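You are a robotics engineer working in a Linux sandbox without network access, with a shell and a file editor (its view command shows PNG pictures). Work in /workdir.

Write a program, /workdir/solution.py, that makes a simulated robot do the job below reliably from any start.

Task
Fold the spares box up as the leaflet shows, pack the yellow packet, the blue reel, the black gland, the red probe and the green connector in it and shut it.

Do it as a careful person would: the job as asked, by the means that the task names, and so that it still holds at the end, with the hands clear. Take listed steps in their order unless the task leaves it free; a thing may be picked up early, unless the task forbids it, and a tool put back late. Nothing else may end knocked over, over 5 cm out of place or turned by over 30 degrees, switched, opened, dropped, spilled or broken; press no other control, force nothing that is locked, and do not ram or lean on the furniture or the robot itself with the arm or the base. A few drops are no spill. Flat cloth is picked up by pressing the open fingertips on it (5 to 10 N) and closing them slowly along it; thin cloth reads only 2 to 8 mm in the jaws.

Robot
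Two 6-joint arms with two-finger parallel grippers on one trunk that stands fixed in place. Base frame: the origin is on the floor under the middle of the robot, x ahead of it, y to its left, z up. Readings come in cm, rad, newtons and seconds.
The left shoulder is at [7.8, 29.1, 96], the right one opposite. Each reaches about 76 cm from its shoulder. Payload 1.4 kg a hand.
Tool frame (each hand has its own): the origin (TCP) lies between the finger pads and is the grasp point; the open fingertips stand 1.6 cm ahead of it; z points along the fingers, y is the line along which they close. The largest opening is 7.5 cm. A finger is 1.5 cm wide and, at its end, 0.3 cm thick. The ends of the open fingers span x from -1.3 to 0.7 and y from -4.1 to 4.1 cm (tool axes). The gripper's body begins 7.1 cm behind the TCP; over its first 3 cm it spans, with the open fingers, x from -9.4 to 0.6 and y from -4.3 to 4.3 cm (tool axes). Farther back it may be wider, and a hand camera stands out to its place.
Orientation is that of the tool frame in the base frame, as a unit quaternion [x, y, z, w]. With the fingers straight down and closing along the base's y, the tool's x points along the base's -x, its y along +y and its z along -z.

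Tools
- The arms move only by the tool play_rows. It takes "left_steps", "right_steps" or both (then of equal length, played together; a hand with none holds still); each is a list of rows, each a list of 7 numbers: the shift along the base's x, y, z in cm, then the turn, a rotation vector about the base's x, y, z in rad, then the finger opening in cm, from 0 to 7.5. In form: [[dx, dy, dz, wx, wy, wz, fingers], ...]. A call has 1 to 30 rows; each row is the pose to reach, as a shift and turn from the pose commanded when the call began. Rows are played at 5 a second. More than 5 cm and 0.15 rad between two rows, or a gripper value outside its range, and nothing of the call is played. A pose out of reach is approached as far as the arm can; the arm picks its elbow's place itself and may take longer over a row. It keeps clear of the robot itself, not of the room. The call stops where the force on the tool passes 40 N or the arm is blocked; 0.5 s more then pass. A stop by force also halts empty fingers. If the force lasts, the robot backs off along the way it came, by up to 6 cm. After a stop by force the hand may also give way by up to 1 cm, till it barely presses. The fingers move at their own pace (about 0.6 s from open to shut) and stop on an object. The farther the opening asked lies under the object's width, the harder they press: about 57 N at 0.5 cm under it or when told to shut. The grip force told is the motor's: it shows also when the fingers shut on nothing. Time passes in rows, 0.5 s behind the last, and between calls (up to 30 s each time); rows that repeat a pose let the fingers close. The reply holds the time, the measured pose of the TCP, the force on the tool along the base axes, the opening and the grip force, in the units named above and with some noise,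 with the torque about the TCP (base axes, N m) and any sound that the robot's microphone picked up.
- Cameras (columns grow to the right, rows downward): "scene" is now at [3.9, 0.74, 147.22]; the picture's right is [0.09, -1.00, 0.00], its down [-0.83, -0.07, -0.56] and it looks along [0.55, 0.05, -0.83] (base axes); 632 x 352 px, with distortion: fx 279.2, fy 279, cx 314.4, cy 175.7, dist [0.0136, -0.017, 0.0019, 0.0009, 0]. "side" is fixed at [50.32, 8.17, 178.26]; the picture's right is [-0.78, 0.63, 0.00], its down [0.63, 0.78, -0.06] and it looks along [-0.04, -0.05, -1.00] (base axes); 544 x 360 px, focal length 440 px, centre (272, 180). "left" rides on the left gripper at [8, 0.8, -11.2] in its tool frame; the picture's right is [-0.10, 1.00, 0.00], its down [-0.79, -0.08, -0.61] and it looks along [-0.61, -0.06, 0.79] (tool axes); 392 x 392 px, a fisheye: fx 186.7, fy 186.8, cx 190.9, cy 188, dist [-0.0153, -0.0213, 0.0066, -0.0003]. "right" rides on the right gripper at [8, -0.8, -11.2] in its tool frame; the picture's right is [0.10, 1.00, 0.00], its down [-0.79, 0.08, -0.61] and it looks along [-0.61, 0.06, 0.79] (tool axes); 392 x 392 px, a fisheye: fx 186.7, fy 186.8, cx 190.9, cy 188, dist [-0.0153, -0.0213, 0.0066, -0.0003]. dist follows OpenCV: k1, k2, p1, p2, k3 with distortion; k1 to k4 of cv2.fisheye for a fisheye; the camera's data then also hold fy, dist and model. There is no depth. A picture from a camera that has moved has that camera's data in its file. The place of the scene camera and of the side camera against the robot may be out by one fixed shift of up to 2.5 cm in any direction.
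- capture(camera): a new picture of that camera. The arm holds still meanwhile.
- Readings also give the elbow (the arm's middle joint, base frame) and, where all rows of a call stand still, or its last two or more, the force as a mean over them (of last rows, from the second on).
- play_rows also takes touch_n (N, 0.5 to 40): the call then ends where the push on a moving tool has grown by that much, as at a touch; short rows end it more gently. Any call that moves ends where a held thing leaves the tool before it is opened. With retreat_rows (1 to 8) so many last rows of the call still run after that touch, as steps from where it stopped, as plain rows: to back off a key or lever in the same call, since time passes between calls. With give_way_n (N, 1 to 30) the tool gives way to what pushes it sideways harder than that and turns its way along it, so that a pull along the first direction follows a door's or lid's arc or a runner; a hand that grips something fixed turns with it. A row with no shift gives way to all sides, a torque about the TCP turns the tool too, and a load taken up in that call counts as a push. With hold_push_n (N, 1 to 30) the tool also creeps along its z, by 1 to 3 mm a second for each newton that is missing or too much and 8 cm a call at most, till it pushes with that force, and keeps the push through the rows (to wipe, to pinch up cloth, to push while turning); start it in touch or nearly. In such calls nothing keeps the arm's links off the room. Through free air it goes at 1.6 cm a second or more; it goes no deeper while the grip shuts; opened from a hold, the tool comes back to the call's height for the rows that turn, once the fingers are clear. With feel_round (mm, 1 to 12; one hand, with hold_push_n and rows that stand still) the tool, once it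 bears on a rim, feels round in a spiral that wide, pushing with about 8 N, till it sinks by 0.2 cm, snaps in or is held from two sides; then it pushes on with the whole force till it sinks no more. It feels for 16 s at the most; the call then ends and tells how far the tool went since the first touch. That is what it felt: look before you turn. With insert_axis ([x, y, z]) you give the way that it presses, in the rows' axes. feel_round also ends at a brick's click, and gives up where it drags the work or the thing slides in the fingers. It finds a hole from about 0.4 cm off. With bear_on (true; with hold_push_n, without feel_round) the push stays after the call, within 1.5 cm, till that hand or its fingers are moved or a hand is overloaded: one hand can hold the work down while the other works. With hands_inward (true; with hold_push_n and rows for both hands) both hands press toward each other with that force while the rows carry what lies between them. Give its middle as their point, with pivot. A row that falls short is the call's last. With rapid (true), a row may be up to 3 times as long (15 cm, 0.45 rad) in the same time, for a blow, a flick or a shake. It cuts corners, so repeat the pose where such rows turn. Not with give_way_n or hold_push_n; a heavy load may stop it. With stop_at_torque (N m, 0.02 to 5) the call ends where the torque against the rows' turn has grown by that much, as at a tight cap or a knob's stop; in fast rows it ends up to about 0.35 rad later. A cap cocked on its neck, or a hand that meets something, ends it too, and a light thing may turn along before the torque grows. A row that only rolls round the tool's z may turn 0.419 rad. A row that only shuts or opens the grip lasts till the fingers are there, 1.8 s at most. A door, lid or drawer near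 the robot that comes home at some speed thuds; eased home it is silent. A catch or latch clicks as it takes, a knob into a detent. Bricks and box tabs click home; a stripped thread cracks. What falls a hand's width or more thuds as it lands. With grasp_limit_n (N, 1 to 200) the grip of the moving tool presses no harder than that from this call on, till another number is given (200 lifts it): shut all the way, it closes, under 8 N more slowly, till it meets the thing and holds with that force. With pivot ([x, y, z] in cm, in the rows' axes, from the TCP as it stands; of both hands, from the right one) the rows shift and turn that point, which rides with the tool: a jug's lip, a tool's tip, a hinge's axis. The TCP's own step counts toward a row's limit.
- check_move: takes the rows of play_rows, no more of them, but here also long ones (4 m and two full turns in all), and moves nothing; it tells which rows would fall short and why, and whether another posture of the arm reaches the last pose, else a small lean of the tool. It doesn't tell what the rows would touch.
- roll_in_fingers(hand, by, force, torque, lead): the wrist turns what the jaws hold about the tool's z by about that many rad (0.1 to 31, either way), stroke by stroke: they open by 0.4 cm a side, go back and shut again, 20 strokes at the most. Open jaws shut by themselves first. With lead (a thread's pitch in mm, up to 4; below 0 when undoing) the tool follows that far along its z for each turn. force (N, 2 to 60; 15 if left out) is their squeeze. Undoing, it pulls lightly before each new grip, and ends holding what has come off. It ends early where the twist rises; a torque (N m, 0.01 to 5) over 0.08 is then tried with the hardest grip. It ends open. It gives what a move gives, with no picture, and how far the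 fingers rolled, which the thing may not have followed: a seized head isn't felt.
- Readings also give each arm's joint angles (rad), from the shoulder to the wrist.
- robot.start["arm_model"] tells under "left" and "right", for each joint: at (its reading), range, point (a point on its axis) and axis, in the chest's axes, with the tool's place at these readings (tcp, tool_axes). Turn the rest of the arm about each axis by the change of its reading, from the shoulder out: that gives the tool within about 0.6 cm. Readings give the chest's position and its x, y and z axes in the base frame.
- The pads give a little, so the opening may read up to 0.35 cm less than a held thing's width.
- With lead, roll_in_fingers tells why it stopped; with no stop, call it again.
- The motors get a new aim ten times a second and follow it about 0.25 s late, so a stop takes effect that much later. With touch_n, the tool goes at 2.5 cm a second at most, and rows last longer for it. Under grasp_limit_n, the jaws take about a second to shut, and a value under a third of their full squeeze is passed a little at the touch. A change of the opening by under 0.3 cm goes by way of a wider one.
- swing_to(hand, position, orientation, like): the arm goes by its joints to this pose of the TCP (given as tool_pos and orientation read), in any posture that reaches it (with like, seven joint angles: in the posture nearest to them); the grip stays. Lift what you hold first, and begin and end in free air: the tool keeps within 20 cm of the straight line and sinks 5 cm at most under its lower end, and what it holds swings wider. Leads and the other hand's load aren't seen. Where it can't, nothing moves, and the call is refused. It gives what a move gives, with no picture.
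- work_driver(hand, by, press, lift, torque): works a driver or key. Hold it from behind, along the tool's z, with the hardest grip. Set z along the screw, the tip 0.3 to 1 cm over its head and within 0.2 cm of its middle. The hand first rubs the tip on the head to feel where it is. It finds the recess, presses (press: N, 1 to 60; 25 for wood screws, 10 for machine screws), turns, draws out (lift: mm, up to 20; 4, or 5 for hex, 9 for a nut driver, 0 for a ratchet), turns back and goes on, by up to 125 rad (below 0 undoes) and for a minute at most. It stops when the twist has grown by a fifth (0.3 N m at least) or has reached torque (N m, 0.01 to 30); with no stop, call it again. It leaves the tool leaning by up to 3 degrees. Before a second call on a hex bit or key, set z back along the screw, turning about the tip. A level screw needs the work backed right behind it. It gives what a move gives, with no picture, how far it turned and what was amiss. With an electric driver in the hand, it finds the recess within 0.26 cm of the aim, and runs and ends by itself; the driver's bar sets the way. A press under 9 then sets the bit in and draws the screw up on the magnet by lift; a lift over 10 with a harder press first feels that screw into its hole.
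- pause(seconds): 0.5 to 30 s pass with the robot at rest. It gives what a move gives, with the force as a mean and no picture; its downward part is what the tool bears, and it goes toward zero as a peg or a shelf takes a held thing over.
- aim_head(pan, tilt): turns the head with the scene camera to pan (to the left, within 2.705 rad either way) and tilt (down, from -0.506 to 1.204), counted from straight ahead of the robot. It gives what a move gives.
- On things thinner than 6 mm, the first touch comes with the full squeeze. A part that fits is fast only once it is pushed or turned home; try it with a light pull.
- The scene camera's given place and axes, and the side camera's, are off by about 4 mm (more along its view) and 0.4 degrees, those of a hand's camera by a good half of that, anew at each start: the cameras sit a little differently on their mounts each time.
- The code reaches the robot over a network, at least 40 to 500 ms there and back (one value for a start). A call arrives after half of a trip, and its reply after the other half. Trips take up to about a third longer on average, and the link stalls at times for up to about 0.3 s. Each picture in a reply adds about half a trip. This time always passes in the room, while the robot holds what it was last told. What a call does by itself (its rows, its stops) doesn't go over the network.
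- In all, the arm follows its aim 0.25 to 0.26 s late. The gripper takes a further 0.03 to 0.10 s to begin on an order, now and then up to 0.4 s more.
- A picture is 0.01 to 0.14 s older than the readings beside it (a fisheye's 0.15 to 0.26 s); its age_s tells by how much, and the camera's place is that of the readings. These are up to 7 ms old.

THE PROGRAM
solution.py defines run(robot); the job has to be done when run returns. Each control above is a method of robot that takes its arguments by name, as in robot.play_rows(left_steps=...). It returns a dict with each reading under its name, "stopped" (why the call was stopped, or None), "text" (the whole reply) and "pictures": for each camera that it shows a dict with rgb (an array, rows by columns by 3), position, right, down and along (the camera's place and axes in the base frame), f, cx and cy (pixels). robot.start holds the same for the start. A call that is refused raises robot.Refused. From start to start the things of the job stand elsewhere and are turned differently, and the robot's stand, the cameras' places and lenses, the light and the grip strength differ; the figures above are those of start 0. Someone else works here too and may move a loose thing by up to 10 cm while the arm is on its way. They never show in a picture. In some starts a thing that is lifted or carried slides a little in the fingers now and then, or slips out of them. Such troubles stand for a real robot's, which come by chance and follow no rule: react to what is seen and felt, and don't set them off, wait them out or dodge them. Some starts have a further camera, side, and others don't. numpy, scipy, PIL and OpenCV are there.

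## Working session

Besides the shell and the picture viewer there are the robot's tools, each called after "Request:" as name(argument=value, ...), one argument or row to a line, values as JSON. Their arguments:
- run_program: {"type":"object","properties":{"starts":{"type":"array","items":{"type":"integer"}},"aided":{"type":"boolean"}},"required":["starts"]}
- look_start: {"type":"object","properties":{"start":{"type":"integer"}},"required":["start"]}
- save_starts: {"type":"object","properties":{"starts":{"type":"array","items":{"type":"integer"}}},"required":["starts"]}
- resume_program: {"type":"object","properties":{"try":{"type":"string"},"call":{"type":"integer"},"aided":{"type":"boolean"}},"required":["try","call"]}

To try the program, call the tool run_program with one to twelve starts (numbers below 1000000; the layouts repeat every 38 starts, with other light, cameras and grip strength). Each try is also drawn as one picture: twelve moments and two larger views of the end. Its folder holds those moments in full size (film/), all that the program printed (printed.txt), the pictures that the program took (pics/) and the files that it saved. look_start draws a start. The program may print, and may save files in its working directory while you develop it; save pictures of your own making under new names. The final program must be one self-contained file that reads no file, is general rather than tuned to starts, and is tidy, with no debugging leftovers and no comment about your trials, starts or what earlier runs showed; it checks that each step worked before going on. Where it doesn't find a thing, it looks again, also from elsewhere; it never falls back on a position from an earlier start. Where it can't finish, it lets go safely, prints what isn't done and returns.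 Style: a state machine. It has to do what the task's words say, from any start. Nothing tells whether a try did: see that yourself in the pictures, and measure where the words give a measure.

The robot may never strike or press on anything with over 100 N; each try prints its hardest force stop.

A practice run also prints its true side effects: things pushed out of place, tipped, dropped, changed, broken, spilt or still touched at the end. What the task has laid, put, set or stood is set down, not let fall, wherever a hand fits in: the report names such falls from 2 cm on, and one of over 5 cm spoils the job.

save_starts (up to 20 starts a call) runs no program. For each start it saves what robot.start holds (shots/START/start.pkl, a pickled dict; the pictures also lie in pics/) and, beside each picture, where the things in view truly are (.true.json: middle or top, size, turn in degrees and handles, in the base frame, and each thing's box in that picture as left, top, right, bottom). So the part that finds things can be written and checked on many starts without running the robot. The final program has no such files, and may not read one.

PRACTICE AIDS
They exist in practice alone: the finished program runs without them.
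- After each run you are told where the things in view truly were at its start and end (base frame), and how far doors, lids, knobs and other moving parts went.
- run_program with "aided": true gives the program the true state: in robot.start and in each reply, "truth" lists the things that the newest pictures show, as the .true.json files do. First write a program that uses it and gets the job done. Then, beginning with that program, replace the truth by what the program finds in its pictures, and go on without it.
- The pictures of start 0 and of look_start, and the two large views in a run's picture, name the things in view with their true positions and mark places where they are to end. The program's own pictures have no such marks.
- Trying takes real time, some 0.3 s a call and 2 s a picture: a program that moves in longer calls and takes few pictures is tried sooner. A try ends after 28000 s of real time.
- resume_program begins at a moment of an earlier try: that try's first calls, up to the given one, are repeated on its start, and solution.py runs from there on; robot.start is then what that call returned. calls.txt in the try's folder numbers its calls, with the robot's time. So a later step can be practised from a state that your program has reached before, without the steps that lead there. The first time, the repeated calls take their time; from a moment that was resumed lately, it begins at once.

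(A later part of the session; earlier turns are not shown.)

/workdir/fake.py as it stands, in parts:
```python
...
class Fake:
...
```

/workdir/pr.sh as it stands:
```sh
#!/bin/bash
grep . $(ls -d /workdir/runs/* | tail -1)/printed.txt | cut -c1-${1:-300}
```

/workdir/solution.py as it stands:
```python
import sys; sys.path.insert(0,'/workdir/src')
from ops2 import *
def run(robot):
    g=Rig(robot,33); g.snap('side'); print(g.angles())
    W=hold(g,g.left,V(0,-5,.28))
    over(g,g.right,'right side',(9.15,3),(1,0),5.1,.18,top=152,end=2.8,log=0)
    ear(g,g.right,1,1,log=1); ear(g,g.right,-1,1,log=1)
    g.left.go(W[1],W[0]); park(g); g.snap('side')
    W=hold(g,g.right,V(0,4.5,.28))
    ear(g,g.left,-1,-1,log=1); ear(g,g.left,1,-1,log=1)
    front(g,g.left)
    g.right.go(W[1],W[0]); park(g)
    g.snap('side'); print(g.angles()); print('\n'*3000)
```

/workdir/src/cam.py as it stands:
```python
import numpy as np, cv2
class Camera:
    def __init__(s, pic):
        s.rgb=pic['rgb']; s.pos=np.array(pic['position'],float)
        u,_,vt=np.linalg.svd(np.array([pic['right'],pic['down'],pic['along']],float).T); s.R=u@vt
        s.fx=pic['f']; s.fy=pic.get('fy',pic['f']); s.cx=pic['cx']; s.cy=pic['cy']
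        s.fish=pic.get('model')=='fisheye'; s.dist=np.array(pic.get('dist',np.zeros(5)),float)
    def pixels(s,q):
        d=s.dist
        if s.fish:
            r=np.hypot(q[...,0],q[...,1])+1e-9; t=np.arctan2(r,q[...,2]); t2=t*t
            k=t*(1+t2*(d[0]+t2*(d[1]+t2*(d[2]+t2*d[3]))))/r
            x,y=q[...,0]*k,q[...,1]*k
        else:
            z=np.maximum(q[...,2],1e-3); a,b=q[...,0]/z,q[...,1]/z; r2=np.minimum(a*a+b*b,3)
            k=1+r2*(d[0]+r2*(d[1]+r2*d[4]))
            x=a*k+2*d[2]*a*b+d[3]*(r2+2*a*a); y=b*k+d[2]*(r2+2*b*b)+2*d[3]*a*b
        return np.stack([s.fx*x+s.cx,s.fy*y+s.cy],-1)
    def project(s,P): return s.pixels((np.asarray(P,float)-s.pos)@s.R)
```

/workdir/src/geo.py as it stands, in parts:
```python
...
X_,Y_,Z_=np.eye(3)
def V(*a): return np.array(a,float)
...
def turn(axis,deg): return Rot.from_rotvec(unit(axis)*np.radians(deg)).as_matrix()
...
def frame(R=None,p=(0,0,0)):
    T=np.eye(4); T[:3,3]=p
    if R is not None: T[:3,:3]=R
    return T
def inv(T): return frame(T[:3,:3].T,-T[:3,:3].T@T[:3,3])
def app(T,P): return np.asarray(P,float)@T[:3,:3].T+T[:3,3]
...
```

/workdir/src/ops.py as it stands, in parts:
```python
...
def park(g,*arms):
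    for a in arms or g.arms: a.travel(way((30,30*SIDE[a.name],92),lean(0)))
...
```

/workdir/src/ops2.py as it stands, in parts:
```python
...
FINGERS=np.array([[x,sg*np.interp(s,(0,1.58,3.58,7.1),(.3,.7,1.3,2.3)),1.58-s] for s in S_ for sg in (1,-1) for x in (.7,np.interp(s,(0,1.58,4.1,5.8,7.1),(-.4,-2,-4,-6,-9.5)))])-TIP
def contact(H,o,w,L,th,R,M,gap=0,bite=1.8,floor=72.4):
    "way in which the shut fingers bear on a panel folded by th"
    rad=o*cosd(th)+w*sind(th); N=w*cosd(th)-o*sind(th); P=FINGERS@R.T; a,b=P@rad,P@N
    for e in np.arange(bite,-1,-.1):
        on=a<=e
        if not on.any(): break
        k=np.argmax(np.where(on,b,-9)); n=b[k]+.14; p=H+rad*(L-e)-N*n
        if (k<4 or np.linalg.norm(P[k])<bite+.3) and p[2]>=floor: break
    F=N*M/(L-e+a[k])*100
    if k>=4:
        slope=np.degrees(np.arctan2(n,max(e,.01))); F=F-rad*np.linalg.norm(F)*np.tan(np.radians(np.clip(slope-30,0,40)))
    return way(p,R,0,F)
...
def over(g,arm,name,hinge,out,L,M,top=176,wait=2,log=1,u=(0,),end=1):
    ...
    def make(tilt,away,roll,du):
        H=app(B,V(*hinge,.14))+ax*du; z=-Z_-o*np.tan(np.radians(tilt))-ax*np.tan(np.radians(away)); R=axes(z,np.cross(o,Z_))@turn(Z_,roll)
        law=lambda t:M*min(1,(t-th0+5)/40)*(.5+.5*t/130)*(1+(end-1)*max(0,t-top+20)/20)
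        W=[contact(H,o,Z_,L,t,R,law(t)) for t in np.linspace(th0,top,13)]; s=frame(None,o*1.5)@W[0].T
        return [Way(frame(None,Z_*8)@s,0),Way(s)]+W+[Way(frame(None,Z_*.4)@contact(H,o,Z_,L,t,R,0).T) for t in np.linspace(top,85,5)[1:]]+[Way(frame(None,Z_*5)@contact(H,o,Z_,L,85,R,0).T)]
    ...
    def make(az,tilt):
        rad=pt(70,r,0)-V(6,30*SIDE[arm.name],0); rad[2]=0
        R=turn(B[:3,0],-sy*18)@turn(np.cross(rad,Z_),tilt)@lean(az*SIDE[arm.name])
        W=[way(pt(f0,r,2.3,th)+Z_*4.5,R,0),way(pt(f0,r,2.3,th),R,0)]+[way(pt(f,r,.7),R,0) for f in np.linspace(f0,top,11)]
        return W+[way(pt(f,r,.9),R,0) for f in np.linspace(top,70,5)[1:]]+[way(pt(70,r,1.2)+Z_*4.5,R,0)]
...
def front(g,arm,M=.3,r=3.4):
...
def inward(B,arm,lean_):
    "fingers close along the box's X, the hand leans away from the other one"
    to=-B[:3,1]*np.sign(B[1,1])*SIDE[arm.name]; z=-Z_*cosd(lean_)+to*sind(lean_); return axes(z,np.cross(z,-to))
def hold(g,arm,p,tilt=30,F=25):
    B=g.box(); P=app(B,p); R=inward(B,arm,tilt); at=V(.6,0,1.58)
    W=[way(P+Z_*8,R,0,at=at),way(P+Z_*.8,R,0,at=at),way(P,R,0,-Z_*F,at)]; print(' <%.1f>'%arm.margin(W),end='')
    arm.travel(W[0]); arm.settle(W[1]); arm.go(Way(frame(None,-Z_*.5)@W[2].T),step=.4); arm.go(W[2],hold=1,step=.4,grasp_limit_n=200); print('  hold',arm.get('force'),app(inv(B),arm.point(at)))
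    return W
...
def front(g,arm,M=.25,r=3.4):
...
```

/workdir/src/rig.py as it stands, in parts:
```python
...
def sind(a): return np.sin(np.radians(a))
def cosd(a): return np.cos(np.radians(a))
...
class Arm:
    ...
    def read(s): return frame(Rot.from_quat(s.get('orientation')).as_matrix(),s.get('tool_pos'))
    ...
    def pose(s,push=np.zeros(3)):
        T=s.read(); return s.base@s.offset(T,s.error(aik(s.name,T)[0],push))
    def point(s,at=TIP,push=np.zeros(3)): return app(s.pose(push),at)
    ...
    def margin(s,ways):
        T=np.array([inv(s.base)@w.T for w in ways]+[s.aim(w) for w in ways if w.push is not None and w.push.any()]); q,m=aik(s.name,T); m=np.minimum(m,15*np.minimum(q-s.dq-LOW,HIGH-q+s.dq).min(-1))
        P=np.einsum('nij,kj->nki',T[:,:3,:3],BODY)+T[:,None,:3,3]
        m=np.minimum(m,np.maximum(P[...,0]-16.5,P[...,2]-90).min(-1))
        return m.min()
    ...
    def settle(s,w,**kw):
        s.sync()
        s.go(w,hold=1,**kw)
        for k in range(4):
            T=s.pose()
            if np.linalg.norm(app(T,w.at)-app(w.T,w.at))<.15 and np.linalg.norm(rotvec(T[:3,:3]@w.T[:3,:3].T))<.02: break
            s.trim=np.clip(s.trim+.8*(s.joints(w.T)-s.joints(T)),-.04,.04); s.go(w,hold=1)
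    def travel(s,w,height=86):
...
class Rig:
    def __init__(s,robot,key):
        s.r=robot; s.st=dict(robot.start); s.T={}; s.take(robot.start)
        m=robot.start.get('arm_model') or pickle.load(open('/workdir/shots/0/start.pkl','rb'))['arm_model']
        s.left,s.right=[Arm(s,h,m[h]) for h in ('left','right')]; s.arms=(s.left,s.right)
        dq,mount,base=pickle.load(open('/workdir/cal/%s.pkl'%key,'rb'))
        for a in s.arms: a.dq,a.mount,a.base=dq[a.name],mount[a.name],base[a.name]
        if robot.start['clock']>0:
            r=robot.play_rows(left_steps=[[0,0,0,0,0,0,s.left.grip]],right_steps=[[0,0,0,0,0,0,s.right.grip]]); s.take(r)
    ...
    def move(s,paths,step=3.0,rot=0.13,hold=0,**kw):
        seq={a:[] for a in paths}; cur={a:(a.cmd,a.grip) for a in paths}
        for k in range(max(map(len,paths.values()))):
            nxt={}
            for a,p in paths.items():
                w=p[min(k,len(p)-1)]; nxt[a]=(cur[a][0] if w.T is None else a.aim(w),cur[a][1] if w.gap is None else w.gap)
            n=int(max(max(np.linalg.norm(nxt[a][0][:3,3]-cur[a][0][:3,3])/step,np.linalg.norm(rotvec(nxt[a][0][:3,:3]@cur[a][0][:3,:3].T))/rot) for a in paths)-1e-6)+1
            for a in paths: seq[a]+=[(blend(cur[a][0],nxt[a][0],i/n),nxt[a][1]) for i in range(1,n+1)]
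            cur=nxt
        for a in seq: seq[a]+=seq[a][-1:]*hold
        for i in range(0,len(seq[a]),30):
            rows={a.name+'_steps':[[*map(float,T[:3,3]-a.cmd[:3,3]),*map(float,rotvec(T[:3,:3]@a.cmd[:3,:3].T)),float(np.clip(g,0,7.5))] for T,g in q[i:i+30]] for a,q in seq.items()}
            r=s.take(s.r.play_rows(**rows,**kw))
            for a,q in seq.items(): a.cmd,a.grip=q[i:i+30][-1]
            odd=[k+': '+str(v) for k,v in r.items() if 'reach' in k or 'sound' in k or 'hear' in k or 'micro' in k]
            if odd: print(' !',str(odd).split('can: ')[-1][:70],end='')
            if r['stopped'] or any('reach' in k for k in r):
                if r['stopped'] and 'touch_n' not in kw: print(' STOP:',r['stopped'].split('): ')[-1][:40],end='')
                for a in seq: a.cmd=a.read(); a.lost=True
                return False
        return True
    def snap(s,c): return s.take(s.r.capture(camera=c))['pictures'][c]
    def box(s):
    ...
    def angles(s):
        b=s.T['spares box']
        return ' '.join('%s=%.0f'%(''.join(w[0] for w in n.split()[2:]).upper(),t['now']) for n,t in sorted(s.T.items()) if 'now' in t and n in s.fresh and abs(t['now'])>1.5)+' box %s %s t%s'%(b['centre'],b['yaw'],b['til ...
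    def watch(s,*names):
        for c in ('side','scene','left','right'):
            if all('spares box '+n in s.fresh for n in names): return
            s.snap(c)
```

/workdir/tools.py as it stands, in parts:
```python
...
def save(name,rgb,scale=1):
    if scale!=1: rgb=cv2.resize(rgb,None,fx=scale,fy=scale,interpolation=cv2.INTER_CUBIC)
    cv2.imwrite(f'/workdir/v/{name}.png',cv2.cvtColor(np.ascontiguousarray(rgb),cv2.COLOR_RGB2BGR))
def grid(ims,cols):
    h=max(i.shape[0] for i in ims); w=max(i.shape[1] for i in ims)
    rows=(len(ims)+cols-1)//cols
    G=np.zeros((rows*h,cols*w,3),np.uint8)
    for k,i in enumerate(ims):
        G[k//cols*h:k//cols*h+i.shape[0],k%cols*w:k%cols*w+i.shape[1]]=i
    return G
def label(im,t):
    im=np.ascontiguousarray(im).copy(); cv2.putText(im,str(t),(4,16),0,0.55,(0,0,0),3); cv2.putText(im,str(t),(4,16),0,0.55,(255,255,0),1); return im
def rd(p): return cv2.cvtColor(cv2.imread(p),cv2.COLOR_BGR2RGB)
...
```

Request:
resume_program(
  try="046_start33",
  call=127,
  aided=true,
)

```text
start 33: the program crashed; ended at 309 s after 68 calls; force stops 1, the hardest at 40 N; side effects: none; picture: runs/048_start33/film.png
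truly, at the start (base frame, cm): spares box middle [39.9, 2.1, 72.1], turned -176.0 degrees; yellow packet middle [37.2, 27.1, 73.0], turned 24.0 degrees; spares box inside top [39.9, 1.9, 72.3], turned -176.0 degrees; blue reel middle [60.2, 26.9, 72.9], turned -42.0 degrees; black gland middle [33.8, 36.4, 73.1], turned 178.0 degrees; red probe middle [52.7, -43.5, 73.0], turned 3.0 degrees; green connector middle [60.2, -18.3, 73.0], turned -63.0 degrees; surge arrester socket middle [37.0, -58.5, 74.3], turned -83.0 degrees; black plug-in fuse middle [35.0, -66.0, 73.1], turned -86.0 degrees; black fuse holder middle [50.0, -60.5, 75.1], turned -94.0 degrees; red fuse holder middle [50.0, -66.5, 75.1], turned -85.0 degrees; red plug-in fuse middle [35.0, -72.0, 73.1], turned -98.0 degrees; spares box right front ear middle [27.5, 11.0, 72.1], turned to -0.0 degrees (shut 90.0, open 0.0); spares box inner wall middle [38.8, 17.5, 72.1], turned to -0.0 degrees (shut 90.0, open 0.0); spares box wall top middle [39.0, 14.7, 72.1], turned to -0.0 degrees (shut 90.0, open 0.0); spares box front wall middle [39.2, 11.8, 72.1], turned to -0.0 degrees (shut 90.0, open 0.0)
truly, at the end (base frame, cm): spares box middle [47.3, 9.4, 72.2], turned -145.0 degrees; yellow packet middle [50.1, 36.1, 73.0], turned 24.0 degrees; spares box inside top [47.4, 9.2, 72.3], turned -145.0 degrees; blue reel middle [60.2, 26.9, 72.9], turned -42.0 degrees; black gland middle [33.8, 36.4, 73.1], turned 178.0 degrees; red probe middle [52.7, -43.5, 73.0], turned 3.0 degrees; green connector middle [66.3, -17.2, 73.0], turned -121.0 degrees; spares box right side middle [38.8, 3.5, 74.4], turned to 63.3 degrees (shut 90.0, open 0.0); spares box back wall middle [52.8, 1.4, 72.2], turned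 to -0.0 degrees (shut 90.0, open 0.0); spares box left side middle [54.9, 14.6, 74.7], turned to 87.4 degrees (shut 90.0, open 0.0); spares box right back ear middle [44.6, -4.2, 74.6], turned to 8.9 degrees (shut 90.0, open 0.0); spares box left back ear middle [61.3, 7.7, 74.6], turned to -28.3 degrees (shut 90.0, open 0.0); spares box lid middle [58.0, -6.2, 72.1], turned to 0.0 degrees (shut 90.0, open 0.0); spares box front wall middle [41.7, 17.4, 72.2], turned to 0.1 degrees (shut 90.0, open 0.0); spares box right front ear middle [33.3, 11.5, 74.4], turned to 0.2 degrees (shut 90.0, open 0.0); spares box left front ear middle [50.8, 23.2, 74.6], turned to -30.4 degrees (shut 90.0, open 0.0)
truly, parts that move: spares box right front ear turns from 90 (shut) to 0 (open) degrees: -0 at the start, -0 to 0.2 on the way, 0.2 at the end; spares box inner wall turns from 90 (shut) to 0 (open) degrees: -0 at the start, -0 to 25 on the way, 24.9 at the end; spares box wall top turns from 90 (shut) to 0 (open) degrees: -0 at the start, -0 to 3.8 on the way, 3.8 at the end; spares box front wall turns from 90 (shut) to 0 (open) degrees: -0 at the start, -0 to 1.1 on the way, 0.1 at the end; spares box right lid wing turns from 90 (shut) to 0 (open) degrees: 0.6 at the start, 0.5 to 0.6 on the way, 0.5 at the end; spares box lid flap turns from 90 (shut) to 0 (open) degrees: 0.2 at the start, 0.2 to 0.2 on the way, 0.2 at the end; spares box lid turns from 90 (shut) to 0 (open) degrees: -0 at the start, -0 to -0 on the way, 0 at the end; spares box left front ear turns from 90 (shut) to 0 (open) degrees: -30.6 at the start, -30.6 to -30.4 on the way, -30.4 at the end
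 15: the arm is stretched; short by 1.5 cm and 0.122 rad)'] sync [-0.04 -0.07 -0.14] ! row 1 (row 1: the arm is stretched; short by 2.2 cm and 0.122 rad)'] ! row 1 (row 1: the arm is stretched; short by 2.1 cm and 0.105 rad)'] ! row 1 (row 1: the arm is stretched; short by 2.6 cm and 0.122 rad)'] ! row 1 (row 1: the arm is stretched; short by 2.3 cm and 0.122 rad)'] ! row 1 (row 1: the arm is stretched; short by 2.4 cm and 0.122 rad)']    1 -28 87 0.01 17.0 [ 0.01 -0.15 10.81]
 ! row 1 (row 1: the arm is stretched; short by 1.2 cm and 0.07 rad)']    6 -28 87 0.01 16.9 [-4.21 -0.82  8.  ]
 ! row 1 (row 1: the arm is stretched; short by 0.8 cm and 0.052 rad)']    10 -28 87 5.96 0.0 [-5.55  3.91  8.96]
 ! row 1 (row 1: the arm is stretched; short by 0.3 cm and 0.017 rad)']    12 -28 87 3.63 0.0 [-3.6   5.37  9.61]
 ! row 1 (row 1: the arm is stretched; short by 1.0 cm and 0.052 rad)']left back ear IW=25 LBE=-28 LS=87 RBE=9 RS=63 WT=4 box [47.3, 9.4, 72.1] -145.0 t0
 ! row 2 (row 2: the arm would meet the other arm; short by 3.1 cm and 0. sync [-0.02  0.03  0.01] <-3.6> ! row 23 (row 23: the arm would meet the other arm; short by 2.7 cm and Traceback (most recent call last):
  File "<frozen runpy>", line 203, in _run_module_as_main
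  File "<frozen runpy>", line 88, in _run_code
  File "solution.py", line 9, in run
    W=hold(g,g.right,V(0,4.5,.28))
  File "/workdir/src/ops2.py", line 91, in hold
    arm.travel(W[0]); arm.settle(W[1]); arm.go(Way(frame(None,-Z_*.5)@W[2].T),step=.4); arm.go(W[2],hold=1,step=.4,grasp_limit_n=200); print('  hold',arm.get('force'),app(inv(B),arm.point(at)))
                      ~~~~~~~~~~^^^^^^
  File "/workdir/src/rig.py", line 53, in settle
    s.sync()
    ~~~~~~^^
  File "/workdir/src/rig.py", line 50, in sync
    T=s.read(); s.rig.take(s.rig.r.swing_to(hand=s.name,position=[float(v) for v in T[:3,3]],orientation=[float(v) for v in Rot.from_matrix(T[:3,:3]).as_quat()],like=s.get('joint angles')))
                           ~~~~~~~~~~~~~~~~^^^^^^^^^^^^^^^^^^^^^^^^^^^^^^^^^^^^^^^^^^^^^^^^^^^^^^^^^^^^^^^^^^^^^^^^^^^^^^^^^^^^^^^^^^^^^^^^^^^^^^^^^^^^^^^^^^^^^^^^^^^^^^^^^^^^^^^^^^^^^^^^^
           ~~~~~~~~~~~~^^
Refused: it found no way there; nothing moved
```

```bash
cd /workdir; ./pr.sh 200
```

```text
IW=25 LFE=-31 WT=4 box [39.5, 4.9, 72.2] -171.0 t0
 <11.4> sync [0.   0.04 0.01]  hold [-0.1, 0.1, 23.3] [ 0.5  -5.55 -0.35]
 sync [-0.02  0.    0.01] <(10, 18, -60, 0) 2.2> STOP: the force on the tool passed its limit a
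 right side IW=25 LFE=-30 LS=88 RS=63 WT=4 box [43.9, 5.5, 72.1] -172.0 t0
 <(30, 0) 12.3> sync [0.01 0.01 0.03]    1 -2 48 0.01 0.0 [ 0.54  0.28 -0.12]
    6 21 96 5.5 0.1 [-1.43  0.39  0.5 ]
    10 23 103 3.83 0.1 [-0.6   3.05  0.27]
    12 9 87 0.92 0.0 [-0.91  0.43 -0.18]
right back ear IW=25 LS=87 RBE=9 RS=63 WT=4 box [47.3, 9.4, 72.2] -146.0 t0
 <(22, 8) -13.0> ! row 15 (row 15: the arm is stretched; short by 1.5 cm and 0.122 rad)'] sync [-0.04 -0.07 -0.14] ! row 1 (row 1: the arm is stretched; short by 2.2 cm and 0.122 rad)'] ! row 1 (row 1
 ! row 1 (row 1: the arm is stretched; short by 1.2 cm and 0.07 rad)']    6 -28 87 0.01 16.9 [-4.21 -0.82  8.  ]
 ! row 1 (row 1: the arm is stretched; short by 0.8 cm and 0.052 rad)']    10 -28 87 5.96 0.0 [-5.55  3.91  8.96]
 ! row 1 (row 1: the arm is stretched; short by 0.3 cm and 0.017 rad)']    12 -28 87 3.63 0.0 [-3.6   5.37  9.61]
 ! row 1 (row 1: the arm is stretched; short by 1.0 cm and 0.052 rad)']left back ear IW=25 LBE=-28 LS=87 RBE=9 RS=63 WT=4 box [47.3, 9.4, 72.1] -145.0 t0
 ! row 2 (row 2: the arm would meet the other arm; short by 3.1 cm and 0. sync [-0.02  0.03  0.01] <-3.6> ! row 23 (row 23: the arm would meet the other arm; short by 2.7 cm and Traceback (most recent
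  File "<frozen runpy>", line 203, in _run_module_as_main
  File "<frozen runpy>", line 88, in _run_code
  File "solution.py", line 9, in run
    W=hold(g,g.right,V(0,4.5,.28))
  File "/workdir/src/ops2.py", line 91, in hold
    arm.travel(W[0]); arm.settle(W[1]); arm.go(Way(frame(None,-Z_*.5)@W[2].T),step=.4); arm.go(W[2],hold=1,step=.4,grasp_limit_n=200); print('  hold',arm.get('force'),app(inv(B),arm.point(at)))
                      ~~~~~~~~~~^^^^^^
  File "/workdir/src/rig.py", line 53, in settle
    s.sync()
    ~~~~~~^^
  File "/workdir/src/rig.py", line 50, in sync
    T=s.read(); s.rig.take(s.rig.r.swing_to(hand=s.name,position=[float(v) for v in T[:3,3]],orientation=[float(v) for v in Rot.from_matrix(T[:3,:3]).as_quat()],like=s.get('joint angles')))
                           ~~~~~~~~~~~~~~~~^^^^^^^^^^^^^^^^^^^^^^^^^^^^^^^^^^^^^^^^^^^^^^^^^^^^^^^^^^^^^^^^^^^^^^^^^^^^^^^^^^^^^^^^^^^^^^^^^^^^^^^^^^^^^^^^^^^^^^^^^^^^^^^^^^^^^^^^^^^^^^^^^
           ~~~~~~~~~~~~^^
Refused: it found no way there; nothing moved
```

```bash
cd /workdir
python - <<'E'
s=open('src/rig.py').read()
s=s.replace("print(' STOP:',r['stopped'].split('): ')[-1][:40],end='')","print(' STOP:',r['stopped'][11:90],s.st['left_force'],s.st['right_force'],end='')")
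s=s.replace("for a in seq: a.cmd=a.read(); a.lost=True\n","for a in (s.arms if r['stopped'] else seq): a.cmd=a.read(); a.lost=True\n                if s.strict: print('\\n'*3000); raise SystemExit\n")
s=s.replace("s.r=robot; s.st=","s.strict=False; s.r=robot; s.st=")
open('src/rig.py','w').write(s)
s=open('src/ops2.py').read()
s=s.replace("gap=0,bite=1.8,floor=72.4","gap=0,bite=1.4,floor=72.4").replace("def hold(g,arm,p,tilt=30,F=25):\n    B=g.box(); P=app(B,p); R=inward","def hold(g,arm,p,tilt=30,F=20):\n    B=g.box(); P=app(B,p); R=inward")
open('src/ops2.py','w').write(s)
E
sed -i "s/g=Rig(robot,33);/g=Rig(robot,33); g.strict=True;/; s/top=152,end=2.8,log=0/top=150,end=2.7,log=1,wait=10/" solution.py
```

```text
(no output)
```

Request:
resume_program(
  try="046_start33",
  call=127,
  aided=true,
)

```text
start 33: the program ran to its end; ended at 254 s after 27 calls; force stops 1, the hardest at 40 N; side effects: spares box right side is still touched; picture: runs/049_start33/film.png
truly, at the start (base frame, cm): spares box middle [39.9, 2.1, 72.1], turned -176.0 degrees; yellow packet middle [37.2, 27.1, 73.0], turned 24.0 degrees; spares box inside top [39.9, 1.9, 72.3], turned -176.0 degrees; blue reel middle [60.2, 26.9, 72.9], turned -42.0 degrees; black gland middle [33.8, 36.4, 73.1], turned 178.0 degrees; red probe middle [52.7, -43.5, 73.0], turned 3.0 degrees; green connector middle [60.2, -18.3, 73.0], turned -63.0 degrees; surge arrester socket middle [37.0, -58.5, 74.3], turned -83.0 degrees; black plug-in fuse middle [35.0, -66.0, 73.1], turned -86.0 degrees; black fuse holder middle [50.0, -60.5, 75.1], turned -94.0 degrees; red fuse holder middle [50.0, -66.5, 75.1], turned -85.0 degrees; red plug-in fuse middle [35.0, -72.0,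 73.1], turned -98.0 degrees; spares box right front ear middle [27.5, 11.0, 72.1], turned to -0.0 degrees (shut 90.0, open 0.0); spares box inner wall middle [38.8, 17.5, 72.1], turned to -0.0 degrees (shut 90.0, open 0.0); spares box wall top middle [39.0, 14.7, 72.1], turned to -0.0 degrees (shut 90.0, open 0.0); spares box front wall middle [39.2, 11.8, 72.1], turned to -0.0 degrees (shut 90.0, open 0.0)
truly, at the end (base frame, cm): spares box middle [42.0, 5.4, 72.2], turned -171.0 degrees; yellow packet middle [50.1, 36.1, 73.0], turned 24.0 degrees; spares box inside top [42.0, 5.3, 72.3], turned -171.0 degrees; blue reel middle [60.2, 26.9, 72.9], turned -42.0 degrees; black gland middle [33.8, 36.4, 73.1], turned 178.0 degrees; red probe middle [52.7, -43.5, 73.0], turned 3.0 degrees; green connector middle [60.2, -18.3, 73.0], turned -63.0 degrees; spares box right side middle [33.1, 4.0, 74.7], turned to 93.7 degrees (shut 90.0, open 0.0); spares box front wall middle [40.4, 15.0, 72.2], turned to -0.0 degrees (shut 90.0, open 0.0); spares box right back ear middle [34.7, -5.6, 74.7], turned to 0.4 degrees (shut 90.0, open 0.0); spares box wall top middle [39.9, 17.9, 72.2], turned to 3.8 degrees (shut 90.0, open 0.0); spares box right front ear middle [31.5, 13.6, 74.7], turned to 0.0 degrees (shut 90.0, open 0.0); spares box inner wall middle [39.5, 20.4, 73.4], turned to 25.0 degrees (shut 90.0, open 0.0); spares box left side middle [51.1, 6.9, 74.7], turned to 87.7 degrees (shut 90.0, open 0.0); spares box back wall middle [43.6, -4.2, 72.2], turned to 0.0 degrees (shut 90.0, open 0.0); spares box left front ear middle [51.1, 16.4, 74.6], turned to -30.5 degrees (shut 90.0, open 0.0)
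truly, parts that move: spares box right front ear turns from 90 (shut) to 0 (open) degrees: -0 at the start, -0 to 0.2 on the way, 0 at the end; spares box inner wall turns from 90 (shut) to 0 (open) degrees: -0 at the start, -0 to 25 on the way, 25 at the end; spares box wall top turns from 90 (shut) to 0 (open) degrees: -0 at the start, -0 to 3.8 on the way, 3.8 at the end; spares box front wall turns from 90 (shut) to 0 (open) degrees: -0 at the start, -0 to -0 on the way, -0 at the end; spares box right lid wing turns from 90 (shut) to 0 (open) degrees: 0.6 at the start, 0.6 to 0.6 on the way, 0.6 at the end; spares box lid flap turns from 90 (shut) to 0 (open) degrees: 0.2 at the start, 0.2 to 0.2 on the way, 0.2 at the end; spares box lid turns from 90 (shut) to 0 (open) degrees: -0 at the start, -0 to -0 on the way, -0 at the end; spares box left front ear turns from 90 (shut) to 0 (open) degrees: -30.6 at the start, -30.6 to -30.5 on the way, -30.5 at the end
```

```bash
cd /workdir; ./pr.sh 200
```

```text
IW=25 LFE=-31 WT=4 box [39.5, 4.9, 72.2] -171.0 t0
 <12.6> sync [0.   0.04 0.01]  hold [-0.1, 0.9, 19.9] [ 0.23 -5.33 -0.16]
 sync [-0.02 -0.02  0.01] <(10, 18, -60, 0) 2.2>
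   38/38 F 0.5 -0.4 ff 0.4 -0.1 err -0.1 -0.1 0.1 [39.5, 4.9, 72.1] -171.0
   48/56 F 3.6 1.6 ff 2.0 0.2 err 0.3 -0.1 -0.2 [39.5, 4.9, 72.1] -171.0
   71/75 F 3.7 2.5 ff 3.1 0.3 err 0.1 -0.0 0.1 [39.5, 4.9, 72.1] -171.0
   94/94 F 3.0 2.4 ff 3.1 0.5 err -0.3 -0.0 0.2 [39.5, 4.9, 72.1] -171.0
   113/113 F 4.8 2.2 ff 3.8 1.6 err -0.1 -0.1 0.1 [39.5, 4.9, 72.1] -171.0
   113/131 F 10.3 10.1 ff 3.6 3.2 err 1.0 0.1 0.7 [39.5, 4.9, 72.1] -171.0 STOP: row 6 (right hand): the force on the tool passed its limit at 40 N (the reading [0.1, -0.1, 0.8] [-0.7, 0.2, 1.2]
```

```bash
cd /workdir; python -c "
from tools import *
fs=sorted(glob.glob('runs/049_start33/pics/*_side.png'))
save('a',grid([label(cv2.resize(rd(f)[110:330,120:380],None,fx=2.2,fy=2.2,interpolation=cv2.INTER_CUBIC),f[-12:]) for f in fs[-2:]]+[rd(sorted(glob.glob('runs/049_start33/film/*.png'))[-2])[:,60:632]],3),1)
"
```

```text
(no output)
```

View /workdir/v/a.png

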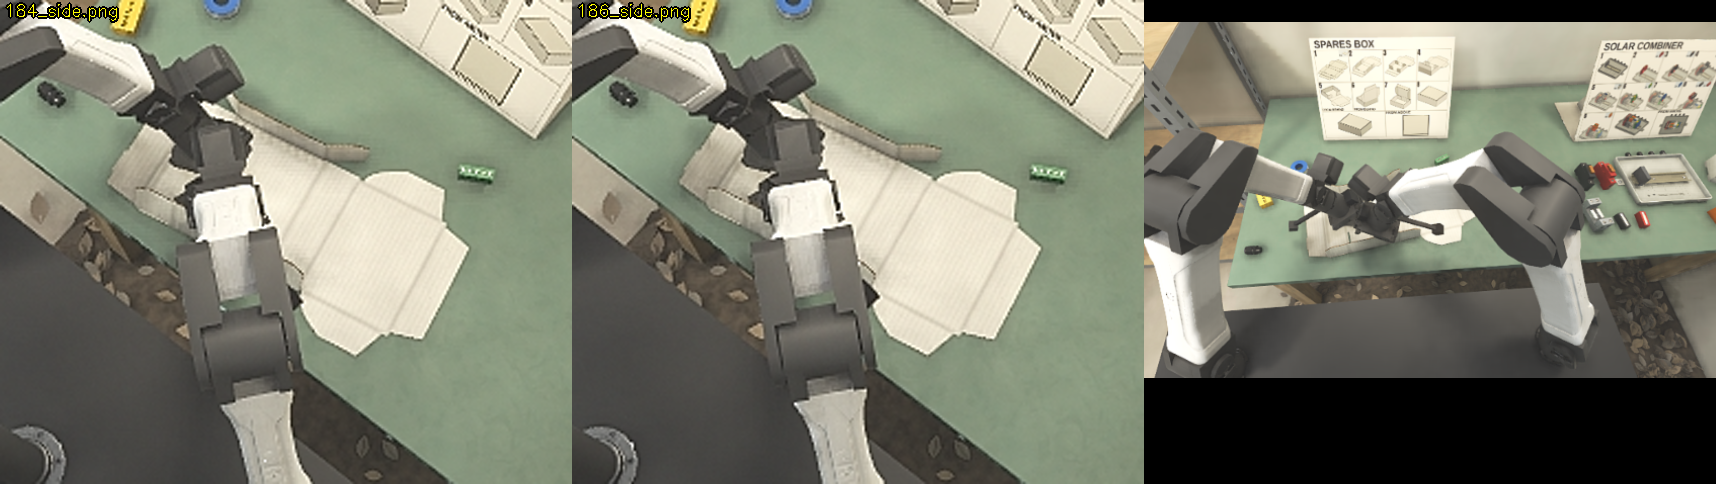

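```bash
cd /workdir; cat >> src/ops2.py <<'E'
def shell(x,y,z): return [[a,b,c] for a in x for b in y for c in z]
HAND=np.array(shell((-8.4,-6.4,-4.4,-2.4,-.4),(-3.5,-1.2,1.2,3.5),(-8,-10))+shell((-6.4,-2.4),(-2,2),(-12,-14.5,-17,-19.5))+shell((7.5,9),(-1,1),(-11,-13))+shell((0,2.5,5),(0,),(-14,))+shell((-.3,),(0,),(1,-1,-3,-5))+shell((-2.5,),(0,),(-2.5,-5))+shell((-5,-7),(0,),(-5.5,)))
def apart(arm,W):
    other=arm.rig.left if arm is arm.rig.right else arm.rig.right; Q=app(other.pose(),HAND)
    P=np.concatenate([app(w.T,HAND) for w in W]); return np.sqrt(((P[:,None]-Q)**2).sum(-1).min())-2.5
def choose(arm,make,options,cap=1.5):
    best=(-99,)
    for o in options:
        W=make(*o); m=arm.margin(W)
        if m>best[0]: d=apart(arm,W); best=max(best,(min(m,d,cap),m,d,o),key=lambda b:b[0])
        if best[0]>=cap: break
    print(' <%s %.1f %.1f>'%(best[3],best[1],best[2]),end=''); return best[3]
def pick(arm,make,options):
    o=choose(arm,make,options); arm.travel(make(*o)[0]); return o
E
sed -i "s/hold(g,g.left,V(0,-5,.28))/hold(g,g.left,V(0,-9,.28))/; s/log=1,wait=10/log=0,wait=10/" solution.py;  python fake.py "(39.5,4.8,189)" "{'left side':88,'right side':41,'left back ear':-30,'left front ear':-30}" | grep -v '^$' | grep -v "^ *[0-9]" | cut -c1-60
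```

```text
BW=20 FW=20 IW=20 LBE=-30 LFE=-30 LLW=20 LS=88 L=20 LF=20 RB
 <12.0>  hold [-0.4, 0.6, 1.2] [  4.85 -13.68  -3.39]
 <(10, 18, -30, 0) 3.4 6.5>
 right side BW=20 FW=20 IW=20 LBE=-30 LFE=-30 LLW=20 LS=88 L
 <(30, 0) 9.5 7.5>    1 20 41 0.0 0.0 [ 0.01  0.   -0.  ]
right back ear BW=20 FW=20 IW=20 LBE=-30 LFE=-30 LLW=20 LS=8
 <(30, 8) 3.6 8.9>    1 -30 88 0.0 0.0 [ 0.01  0.   -0.  ]
left back ear BW=20 FW=20 IW=20 LBE=-30 LFE=-30 LLW=20 LS=88
 <11.0>  hold [0.7, -1.0, 0.2] [ 6.2   9.52 -5.8 ]
 <(30, 0) 9.9 8.4>    1 -30 88 0.0 0.1 [ 0.03 -0.01 -0.01]
left front ear BW=20 FW=20 IW=20 LBE=-30 LFE=-30 LLW=20 LS=8
 <(30, 0) 4.6 4.4>    1 20 41 0.0 0.1 [ 0.02 -0.02 -0.01]
right front ear BW=20 FW=20 IW=20 LBE=-30 LFE=-30 LLW=20 LS=
 <(-1, 35) 10.2 6.7>0 [20, 20, 20, 88, 41, -30, 20] [39.5, 4
sq [20, 20, 20, 88, 41, -30, 20] [39.5, 4.8, 72.1] [-0.4, 0.
rel BW=20 FW=20 IW=20 LBE=-30 LFE=-30 LLW=20 LS=88 L=20 LF=2
BW=20 FW=20 IW=20 LBE=-30 LFE=-30 LLW=20 LS=88 L=20 LF=20 RB
```

Request:
resume_program(
  try="046_start33",
  call=127,
  aided=true,
)

```text
start 33: the program ran to its end; ended at 382 s after 129 calls; force stops 0; side effects: none; picture: runs/050_start33/film.png
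truly, at the start (base frame, cm): spares box middle [39.9, 2.1, 72.1], turned -176.0 degrees; yellow packet middle [37.2, 27.1, 73.0], turned 24.0 degrees; spares box inside top [39.9, 1.9, 72.3], turned -176.0 degrees; blue reel middle [60.2, 26.9, 72.9], turned -42.0 degrees; black gland middle [33.8, 36.4, 73.1], turned 178.0 degrees; red probe middle [52.7, -43.5, 73.0], turned 3.0 degrees; green connector middle [60.2, -18.3, 73.0], turned -63.0 degrees; surge arrester socket middle [37.0, -58.5, 74.3], turned -83.0 degrees; black plug-in fuse middle [35.0, -66.0, 73.1], turned -86.0 degrees; black fuse holder middle [50.0, -60.5, 75.1], turned -94.0 degrees; red fuse holder middle [50.0, -66.5, 75.1], turned -85.0 degrees; red plug-in fuse middle [35.0, -72.0, 73.1], turned -98.0 degrees; spares box right front ear middle [27.5, 11.0, 72.1], turned to -0.0 degrees (shut 90.0, open 0.0); spares box inner wall middle [38.8, 17.5, 72.1], turned to -0.0 degrees (shut 90.0, open 0.0); spares box wall top middle [39.0, 14.7, 72.1], turned to -0.0 degrees (shut 90.0, open 0.0); spares box front wall middle [39.2, 11.8, 72.1], turned to -0.0 degrees (shut 90.0, open 0.0)
truly, at the end (base frame, cm): spares box middle [40.6, 5.1, 72.1], turned -171.0 degrees; yellow packet middle [50.1, 36.1, 73.0], turned 24.0 degrees; spares box inside top [40.6, 4.9, 72.3], turned -171.0 degrees; blue reel middle [60.2, 26.9, 72.9], turned -42.0 degrees; black gland middle [33.8, 36.4, 73.1], turned 178.0 degrees; red probe middle [52.7, -43.5, 73.0], turned 3.0 degrees; green connector middle [60.2, -18.3, 73.0], turned -63.0 degrees; spares box inner wall middle [38.2, 19.8, 73.8], turned to 32.1 degrees (shut 90.0, open 0.0); spares box right front ear middle [29.5, 13.2, 74.6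], turned to 1.7 degrees (shut 90.0, open 0.0); spares box right lid wing middle [33.2, -15.6, 72.2], turned to 0.5 degrees (shut 90.0, open 0.0); spares box wall top middle [38.6, 17.5, 72.2], turned to 4.9 degrees (shut 90.0, open 0.0); spares box lid flap middle [45.0, -22.2, 72.2], turned to 0.2 degrees (shut 90.0, open 0.0); spares box front wall middle [39.1, 14.7, 72.2], turned to 0.4 degrees (shut 90.0, open 0.0); spares box left front ear middle [46.1, 13.0, 75.1], turned to 86.6 degrees (shut 90.0, open 0.0); spares box lid middle [43.6, -13.6, 72.2], turned to -0.2 degrees (shut 90.0, open 0.0); spares box right back ear middle [32.5, -6.0, 74.6], turned to 1.0 degrees (shut 90.0, open 0.0)
truly, parts that move: spares box right front ear turns from 90 (shut) to 0 (open) degrees: -0 at the start, -25.8 to 11.7 on the way, 1.7 at the end; spares box inner wall turns from 90 (shut) to 0 (open) degrees: -0 at the start, -0 to 32.1 on the way, 32.1 at the end; spares box wall top turns from 90 (shut) to 0 (open) degrees: -0 at the start, -0 to 4.9 on the way, 4.9 at the end; spares box front wall turns from 90 (shut) to 0 (open) degrees: -0 at the start, -3.1 to 2.2 on the way, 0.4 at the end; spares box right lid wing turns from 90 (shut) to 0 (open) degrees: 0.6 at the start, 0.5 to 0.6 on the way, 0.5 at the end; spares box lid flap turns from 90 (shut) to 0 (open) degrees: 0.2 at the start, 0.2 to 0.2 on the way, 0.2 at the end; spares box lid turns from 90 (shut) to 0 (open) degrees: -0 at the start, -0.2 to 0.3 on the way, -0.2 at the end; spares box left front ear turns from 90 (shut) to 0 (open) degrees: -30.6 at the start, -30.6 to 172 on the way, 86.6 at the end
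```

```bash
cd /workdir; ./pr.sh 200
```

```text
IW=25 LFE=-31 WT=4 box [39.5, 4.9, 72.2] -171.0 t0
 <12.0> sync [0.   0.04 0.01]  hold [-0.1, 0.1, 19.5] [ 0.21 -9.22 -0.11]
 <(10, 18, -60, 0) 2.2 2.3> sync [-0.02 -0.04  0.01]
 right side IW=25 LFE=-31 LS=88 RBE=-11 RFE=-11 RS=87 WT=4 box [39.6, 4.9, 72.1] -171.0 t0
 <(30, 0) 7.3 5.1>    1 -11 87 0.01 37.6 [-0.06  0.05  0.09]
    6 16 120 5.52 0.0 [ 1.13  0.5  -0.06]
    10 5 110 3.77 0.1 [ 3.14  1.79 -0.78]
    12 2 105 0.96 0.1 [ 0.82  0.63 -0.48]
right back ear IW=25 LFE=-31 LS=88 RBE=2 RFE=-11 RS=88 WT=4 box [40.3, 5.0, 72.2] -167.0 t1
 <(30, 8) 1.7 4.5>    1 -28 88 0.01 36.7 [-0.01 -0.03  0.06]
    6 13 113 5.47 0.1 [-1.34  0.36  0.08]
    10 2 114 3.83 0.1 [-1.99 -0.01  1.13]
    12 2 102 0.95 0.1 [-0.66  0.25  0.52]
left back ear IW=25 LFE=-30 LS=90 RFE=-11 RS=87 WT=4 box [40.2, 4.9, 72.2] -168.0 t0
 <9.8>  hold [-1.3, -0.5, 19.7] [ 0.23  4.78 -0.24]
 <(30, -8) 7.2 2.4>    1 -30 89 0.0 14.4 [-0.04  0.02  0.02]
    6 39 94 5.48 0.1 [-0.73 -0.5  -0.18]
    10 141 86 3.74 0.2 [-0.92  0.05  0.11]
    12 172 82 0.79 13.1 [-0.24 -0.25 -0.27]
left front ear IW=25 LFE=87 LS=81 RBE=2 RS=87 WT=4 box [40.1, 4.9, 72.1] -168.0 t0
 <(30, 0) 2.6 1.4>    1 -11 87 0.01 0.0 [-0.04  0.03  0.08]
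    6 12 110 5.41 0.0 [ 1.57 -0.54 -0.15]
    10 10 108 3.73 0.1 [ 3.03 -1.59 -0.85]
    12 10 104 1.24 0.1 [ 1.03 -1.21 -0.56]
right front ear LFE=87 LS=81 RFE=2 RS=88 WT=3 box [40.7, 5.2, 72.1] -171.0 t0
 <(-1, 35) 9.9 2.2>0 [0, 5, 32, 81, 75, 87, 2] [40.6, 5.1, 72.1] [-1.1, -0.6, 0.5] 0.0 38.0 [-0.06  0.46  0.42]
1 [0, 5, 32, 81, 75, 87, 2] [40.6, 5.1, 72.1] [0.1, -0.5, 0.9] 6.96 0.1 [-0.1   0.93  0.95]
2 [0, 5, 32, 81, 75, 87, 2] [40.6, 5.1, 72.1] [-0.1, 0.4, 0.4] 6.96 0.2 [-0.03  0.85  0.56]
3 [0, 5, 32, 81, 75, 87, 2] [40.6, 5.1, 72.1] [-1.8, 0.3, 0.2] 4.1 0.1 [ 0.26  0.56 -0.73]
4 [0, 5, 32, 81, 75, 87, 2] [40.6, 5.1, 72.1] [-0.2, 1.0, 0.5] 4.47 0.0 [ 0.3   0.02 -1.22]
5 [0, 5, 32, 81, 75, 87, 2] [40.6, 5.1, 72.1] [-0.7, -0.3, 1.0] 4.17 0.1 [ 0.42 -0.49 -1.66]
6 [0, 5, 32, 81, 75, 87, 2] [40.6, 5.1, 72.1] [-1.1, -0.8, 1.0] 3.71 0.0 [ 0.16  0.39 -0.99]
7 [0, 5, 32, 81, 75, 87, 2] [40.6, 5.1, 72.1] [-2.4, 1.5, 1.0] 3.08 0.2 [ 0.    1.15 -0.38]
8 [0, 5, 32, 81, 75, 87, 2] [40.6, 5.1, 72.1] [-0.1, 0.8, -0.5] 2.39 0.0 [-0.32  1.88 -0.03]
9 [0, 5, 32, 81, 75, 87, 2] [40.6, 5.1, 72.1] [-0.9, 0.2, 0.3] 1.54 0.0 [-0.65  2.38  0.02]
10 [0, 5, 32, 81, 75, 87, 2] [40.6, 5.1, 72.1] [0.0, -0.2, -0.3] 0.91 0.0 [ 0.08  0.15 -0.18]
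t joints allow a turn about the tool's z of: [2.618, -1.396]
chest position: [-0.02, -0.02, 96.0]
chest axes: [[1.0, 0.0, 0.0003], [0.0, 1.0, 0.0], [-0.0003, 0.0, 1.0]]
head pan, tilt: [-0.077, 1.045]
sq [0, 5, 32, 81, 75, 87, 2] [40.6, 5.1, 72.1] [0.6, 0.1, -0.2] 0.0 40.6 [ 0.1   0.02 -0.16]
rel IW=32 LFE=87 LS=81 RS=75 WT=5 box [40.6, 5.1, 72.1] -171.0 t0
IW=32 LFE=87 RFE=2 WT=5 box [40.6, 5.1, 72.1] -171.0 t0
```

```bash
cd /workdir
cat >> src/ops2.py <<'E'
def ear(g,arm,sx,sy,shut=.9,log=0):
    name='%s %s ear'%('right' if sx>0 else 'left','back' if sy>0 else 'front'); side=name.split()[0]+' side'; g.watch(side,name); B=g.box()
    f0=g.now(name); out=B[:3,0]*sx
    def turned(lean_,tilt,roll):
        R=turn(np.cross(out,Z_),-tilt)@inward(B,arm,lean_); return R@turn(Z_,roll*np.sign(-R[:,1]@out))
    def lead(o): return (FINGERS[:4*18]@turned(*o[:3]).T@-out).max()
    def make(lean_,tilt,roll,late):
        def W(f,r,n,gap,up=0,F=0):
            t=np.clip((f-35)/55,0,1); R=turned(lean_,tilt+(late-tilt)*t,roll*(1-t)); sg=-np.sign(inward(B,arm,0)[:,1]@out)
            d=V(-sx*sind(f),sy*cosd(f),0); N=V(sx*cosd(f),sy*sind(f),0)
            return way(app(B,V(sx*9.15,sy*6.83,1.2+t+up)+d*r+N*n),R,gap,-B[:3,:3]@N*F,V(.15,sg*gap/2,1.58))
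        A=[W(f0,4.9,2.4,0,5.5),W(f0,4.9,2.4,0)]+[W(f,4.9,.7,0,0,1.5) for f in np.linspace(f0,50,5)]
        A+=[W(f,r,n,gap,0,1.5) for f,r,n,gap in ((70,4.7,.8,3),(90,4.4,1,6.5),(110,4.2,.8,5.4),(130,4,.6,3.9))]
        mid=lambda gap,y=3.5,x=0:way(app(B,V(sx*(9.15-gap/2+.3-x),sy*y,2.2)),turned(lean_,late,0),gap)
        return A+[mid(2.6,3.8),mid(shut),mid(shut,3.5,.5),mid(3.2,4,.6),W(110,4,1.2,5.5),W(85,4,1.4,6),W(85,4,1.4,6,4.5)]
    opts=[(l,t,r,e) for l in (30,22) for t in (20,12,5,-3) for r in (0,30,60,90) for e in (0,-8,8)]
    opts.sort(key=lambda o:max(lead(o),.62)+o[2]/3000+abs(o[3])/100); o=choose(arm,make,opts,1.2); W=make(*o); print('lead %.2f'%lead(o))
    def say(k):
        if log: g.snap('side'); g.watch(name); print('   ',k,'%.0f %.0f'%(g.now(name),g.now(side)),arm.gap,arm.get('finger_force'),app(inv(B),arm.point(W[k].at))-app(inv(B)@W[k].T,W[k].at))
    arm.travel(W[0]); arm.settle(W[1]); arm.go(*W[2:7],step=1.5,hold=1); say(6); arm.go(*W[7:11],step=1.2,hold=1); say(10); arm.go(*W[11:13],step=.8,hold=6,grasp_limit_n=25); say(12)
    arm.go(*W[13:],step=1.5); g.snap('side'); print(name,g.angles())
E
cat > solution.py <<'E'
import sys; sys.path.insert(0,'/workdir/src')
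from ops2 import *
def run(robot):
    g=Rig(robot,33); g.strict=True; g.snap('side'); print(g.angles())
    W=hold(g,g.left,V(0,-9,.28))
    over(g,g.right,'right side',(9.15,3),(1,0),5.1,.18,top=150,end=2.7,log=0,wait=10)
    ear(g,g.right,1,1,log=1); ear(g,g.right,-1,1,log=1)
    g.left.go(W[1],W[0]); park(g); g.snap('side')
    W=hold(g,g.right,V(0,4.5,.28))
    ear(g,g.left,-1,-1,log=1); ear(g,g.left,1,-1,log=1)
    if min(g.now('left front ear'),g.now('right front ear'))>70: front(g,g.left)
    g.right.go(W[1],W[0]); park(g)
    g.snap('side'); print(g.angles()); print('\n'*3000)
E
python fake.py "(39.5,4.8,189)" "{'left side':88,'right side':41,'left back ear':-30,'left front ear':-30,'right front ear':-10,'right back ear':-10}" | grep -v '^$' | grep -v "^ *[0-9]" | cut -c1-60; cd src; python -c "
from ops2 import *
B=frame(turn(Z_,180)); out=B[:3,0]
class A: name='left'
R=turn(np.cross(out,Z_),-20)@inward(B,A,30); print(out,R[:,2]); R2=R@turn(Z_,90*np.sign(-R[:,1]@out)); print(R2[:,0])"
```

```text
BW=20 FW=20 IW=20 LBE=-30 LFE=-30 LLW=20 LS=88 L=20 LF=20 RB
 <12.0>  hold [-0.4, 0.6, 1.2] [  4.85 -13.68  -3.39]
 <(10, 18, -30, 0) 3.4 6.5>
 right side BW=20 FW=20 IW=20 LBE=-30 LFE=-30 LLW=20 LS=88 L
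 <(30, 20, 0, 0) 2.9 7.3>lead 0.38
right back ear BW=20 FW=20 IW=20 LBE=-30 LFE=-30 LLW=20 LS=8
 <(30, -3, 0, 0) 1.4 9.5>lead 1.49
left back ear BW=20 FW=20 IW=20 LBE=-30 LFE=-30 LLW=20 LS=88
 <11.0>  hold [0.7, -1.0, 0.2] [ 6.2   9.52 -5.8 ]
 <(30, 20, 0, 0) 1.6 8.1>lead 0.38
left front ear BW=20 FW=20 IW=20 LBE=-30 LFE=-30 LLW=20 LS=8
 <(22, 5, 0, 0) 1.9 2.9>lead 0.98
right front ear BW=20 FW=20 IW=20 LBE=-30 LFE=-30 LLW=20 LS=
BW=20 FW=20 IW=20 LBE=-30 LFE=-30 LLW=20 LS=88 L=20 LF=20 RB
[-1.  0.  0.] [ 0.3  -0.5  -0.81]
[0.94 0.   0.34]
```

```bash
cd /workdir; cat > an13.py <<'E'
import sys,io,contextlib; sys.path.insert(0,'src')
import ops2
from ops2 import *
from fake import Fake
class Got(Exception): pass
def ch(arm,make,options,cap=1.5):
    for o in options:
        m=arm.margin(make(*o))
        if m>1.2: raise Got(o)
    raise Got(None)
ops2.choose=ch
for box in [(39,0,180),(41,0,180),(43,0,180),(41,4,180),(41,-4,180),(41,0,170),(41,0,190),(41,6,195),(41,-6,165)]:
    g=Rig(Fake(33,box,{'left back ear':-15,'left front ear':-15,'right front ear':-15,'right back ear':-15,'left side':35,'right side':35}),33); out=[]
    for f in [lambda:ear(g,g.right,1,1),lambda:ear(g,g.right,-1,1),lambda:ear(g,g.left,1,-1),lambda:ear(g,g.left,-1,-1),lambda:over(g,g.left,'left side',(-9.15,-3),(-1,0),5.1,.18,top=150,end=2.7),lambda:over(g,g.right,'right side',(9.15,3),(1,0),5.1,.18,top=150,end=2.7)]:
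        try: f()
        except Got as e: out.append('%-20s'%(e.args[0],))
    print(box,*out)
E
python an13.py
```

```text
(39, 0, 180) (22, 12, 0, 0)       (30, 12, 0, 0)       (22, 12, 0, 0)       (30, 5, 90, 0)       (-10, 18, 150, 0)    (0, 18, -90, 0)     
(41, 0, 180) (30, 20, 0, 0)       (30, -3, 90, 0)      (30, 20, 0, 0)       (30, -3, 90, 0)      (-10, 18, 120, 0)    (10, 18, -60, 0)    
(43, 0, 180) (30, 20, 0, 0)       (22, -3, 0, 0)       (30, 20, 0, 0)       (30, 5, 0, 0)        (-20, 18, 150, 0)    (10, 18, 0, 0)      
(41, 4, 180) (30, 20, 0, 0)       (30, -3, 90, 0)      (30, 20, 0, 0)       (30, -3, 90, 0)      (0, 18, 90, 0)       (10, 18, -60, 0)    
(41, -4, 180) (30, 20, 0, 0)       (30, -3, 90, 0)      (30, 20, 0, 0)       (30, -3, 90, 0)      (-20, 18, 150, 0)    (10, 18, -60, 0)    
(41, 0, 170) (22, 12, 0, 0)       (22, 12, 0, 0)       (30, 20, 0, 0)       (22, -3, 0, 0)       (-20, 18, 150, 0)    (10, 18, -60, 0)    
(41, 0, 190) (30, 20, 0, 0)       (22, -3, 0, 0)       (22, 12, 0, 0)       (30, 20, 0, 0)       (0, 18, 120, 0)      (10, 18, -60, 0)    
(41, 6, 195) (30, 20, 0, 0)       None                 (22, 5, 0, 0)        (30, 20, 0, 0)       (10, 18, 120, 0)     (10, 18, 30, 0)     
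(41, -6, 165) (22, 12, 0, 0)       (30, 20, 0, 0)       (30, 20, 0, 0)       None                 None                 (10, 18, -60, 0)    
```

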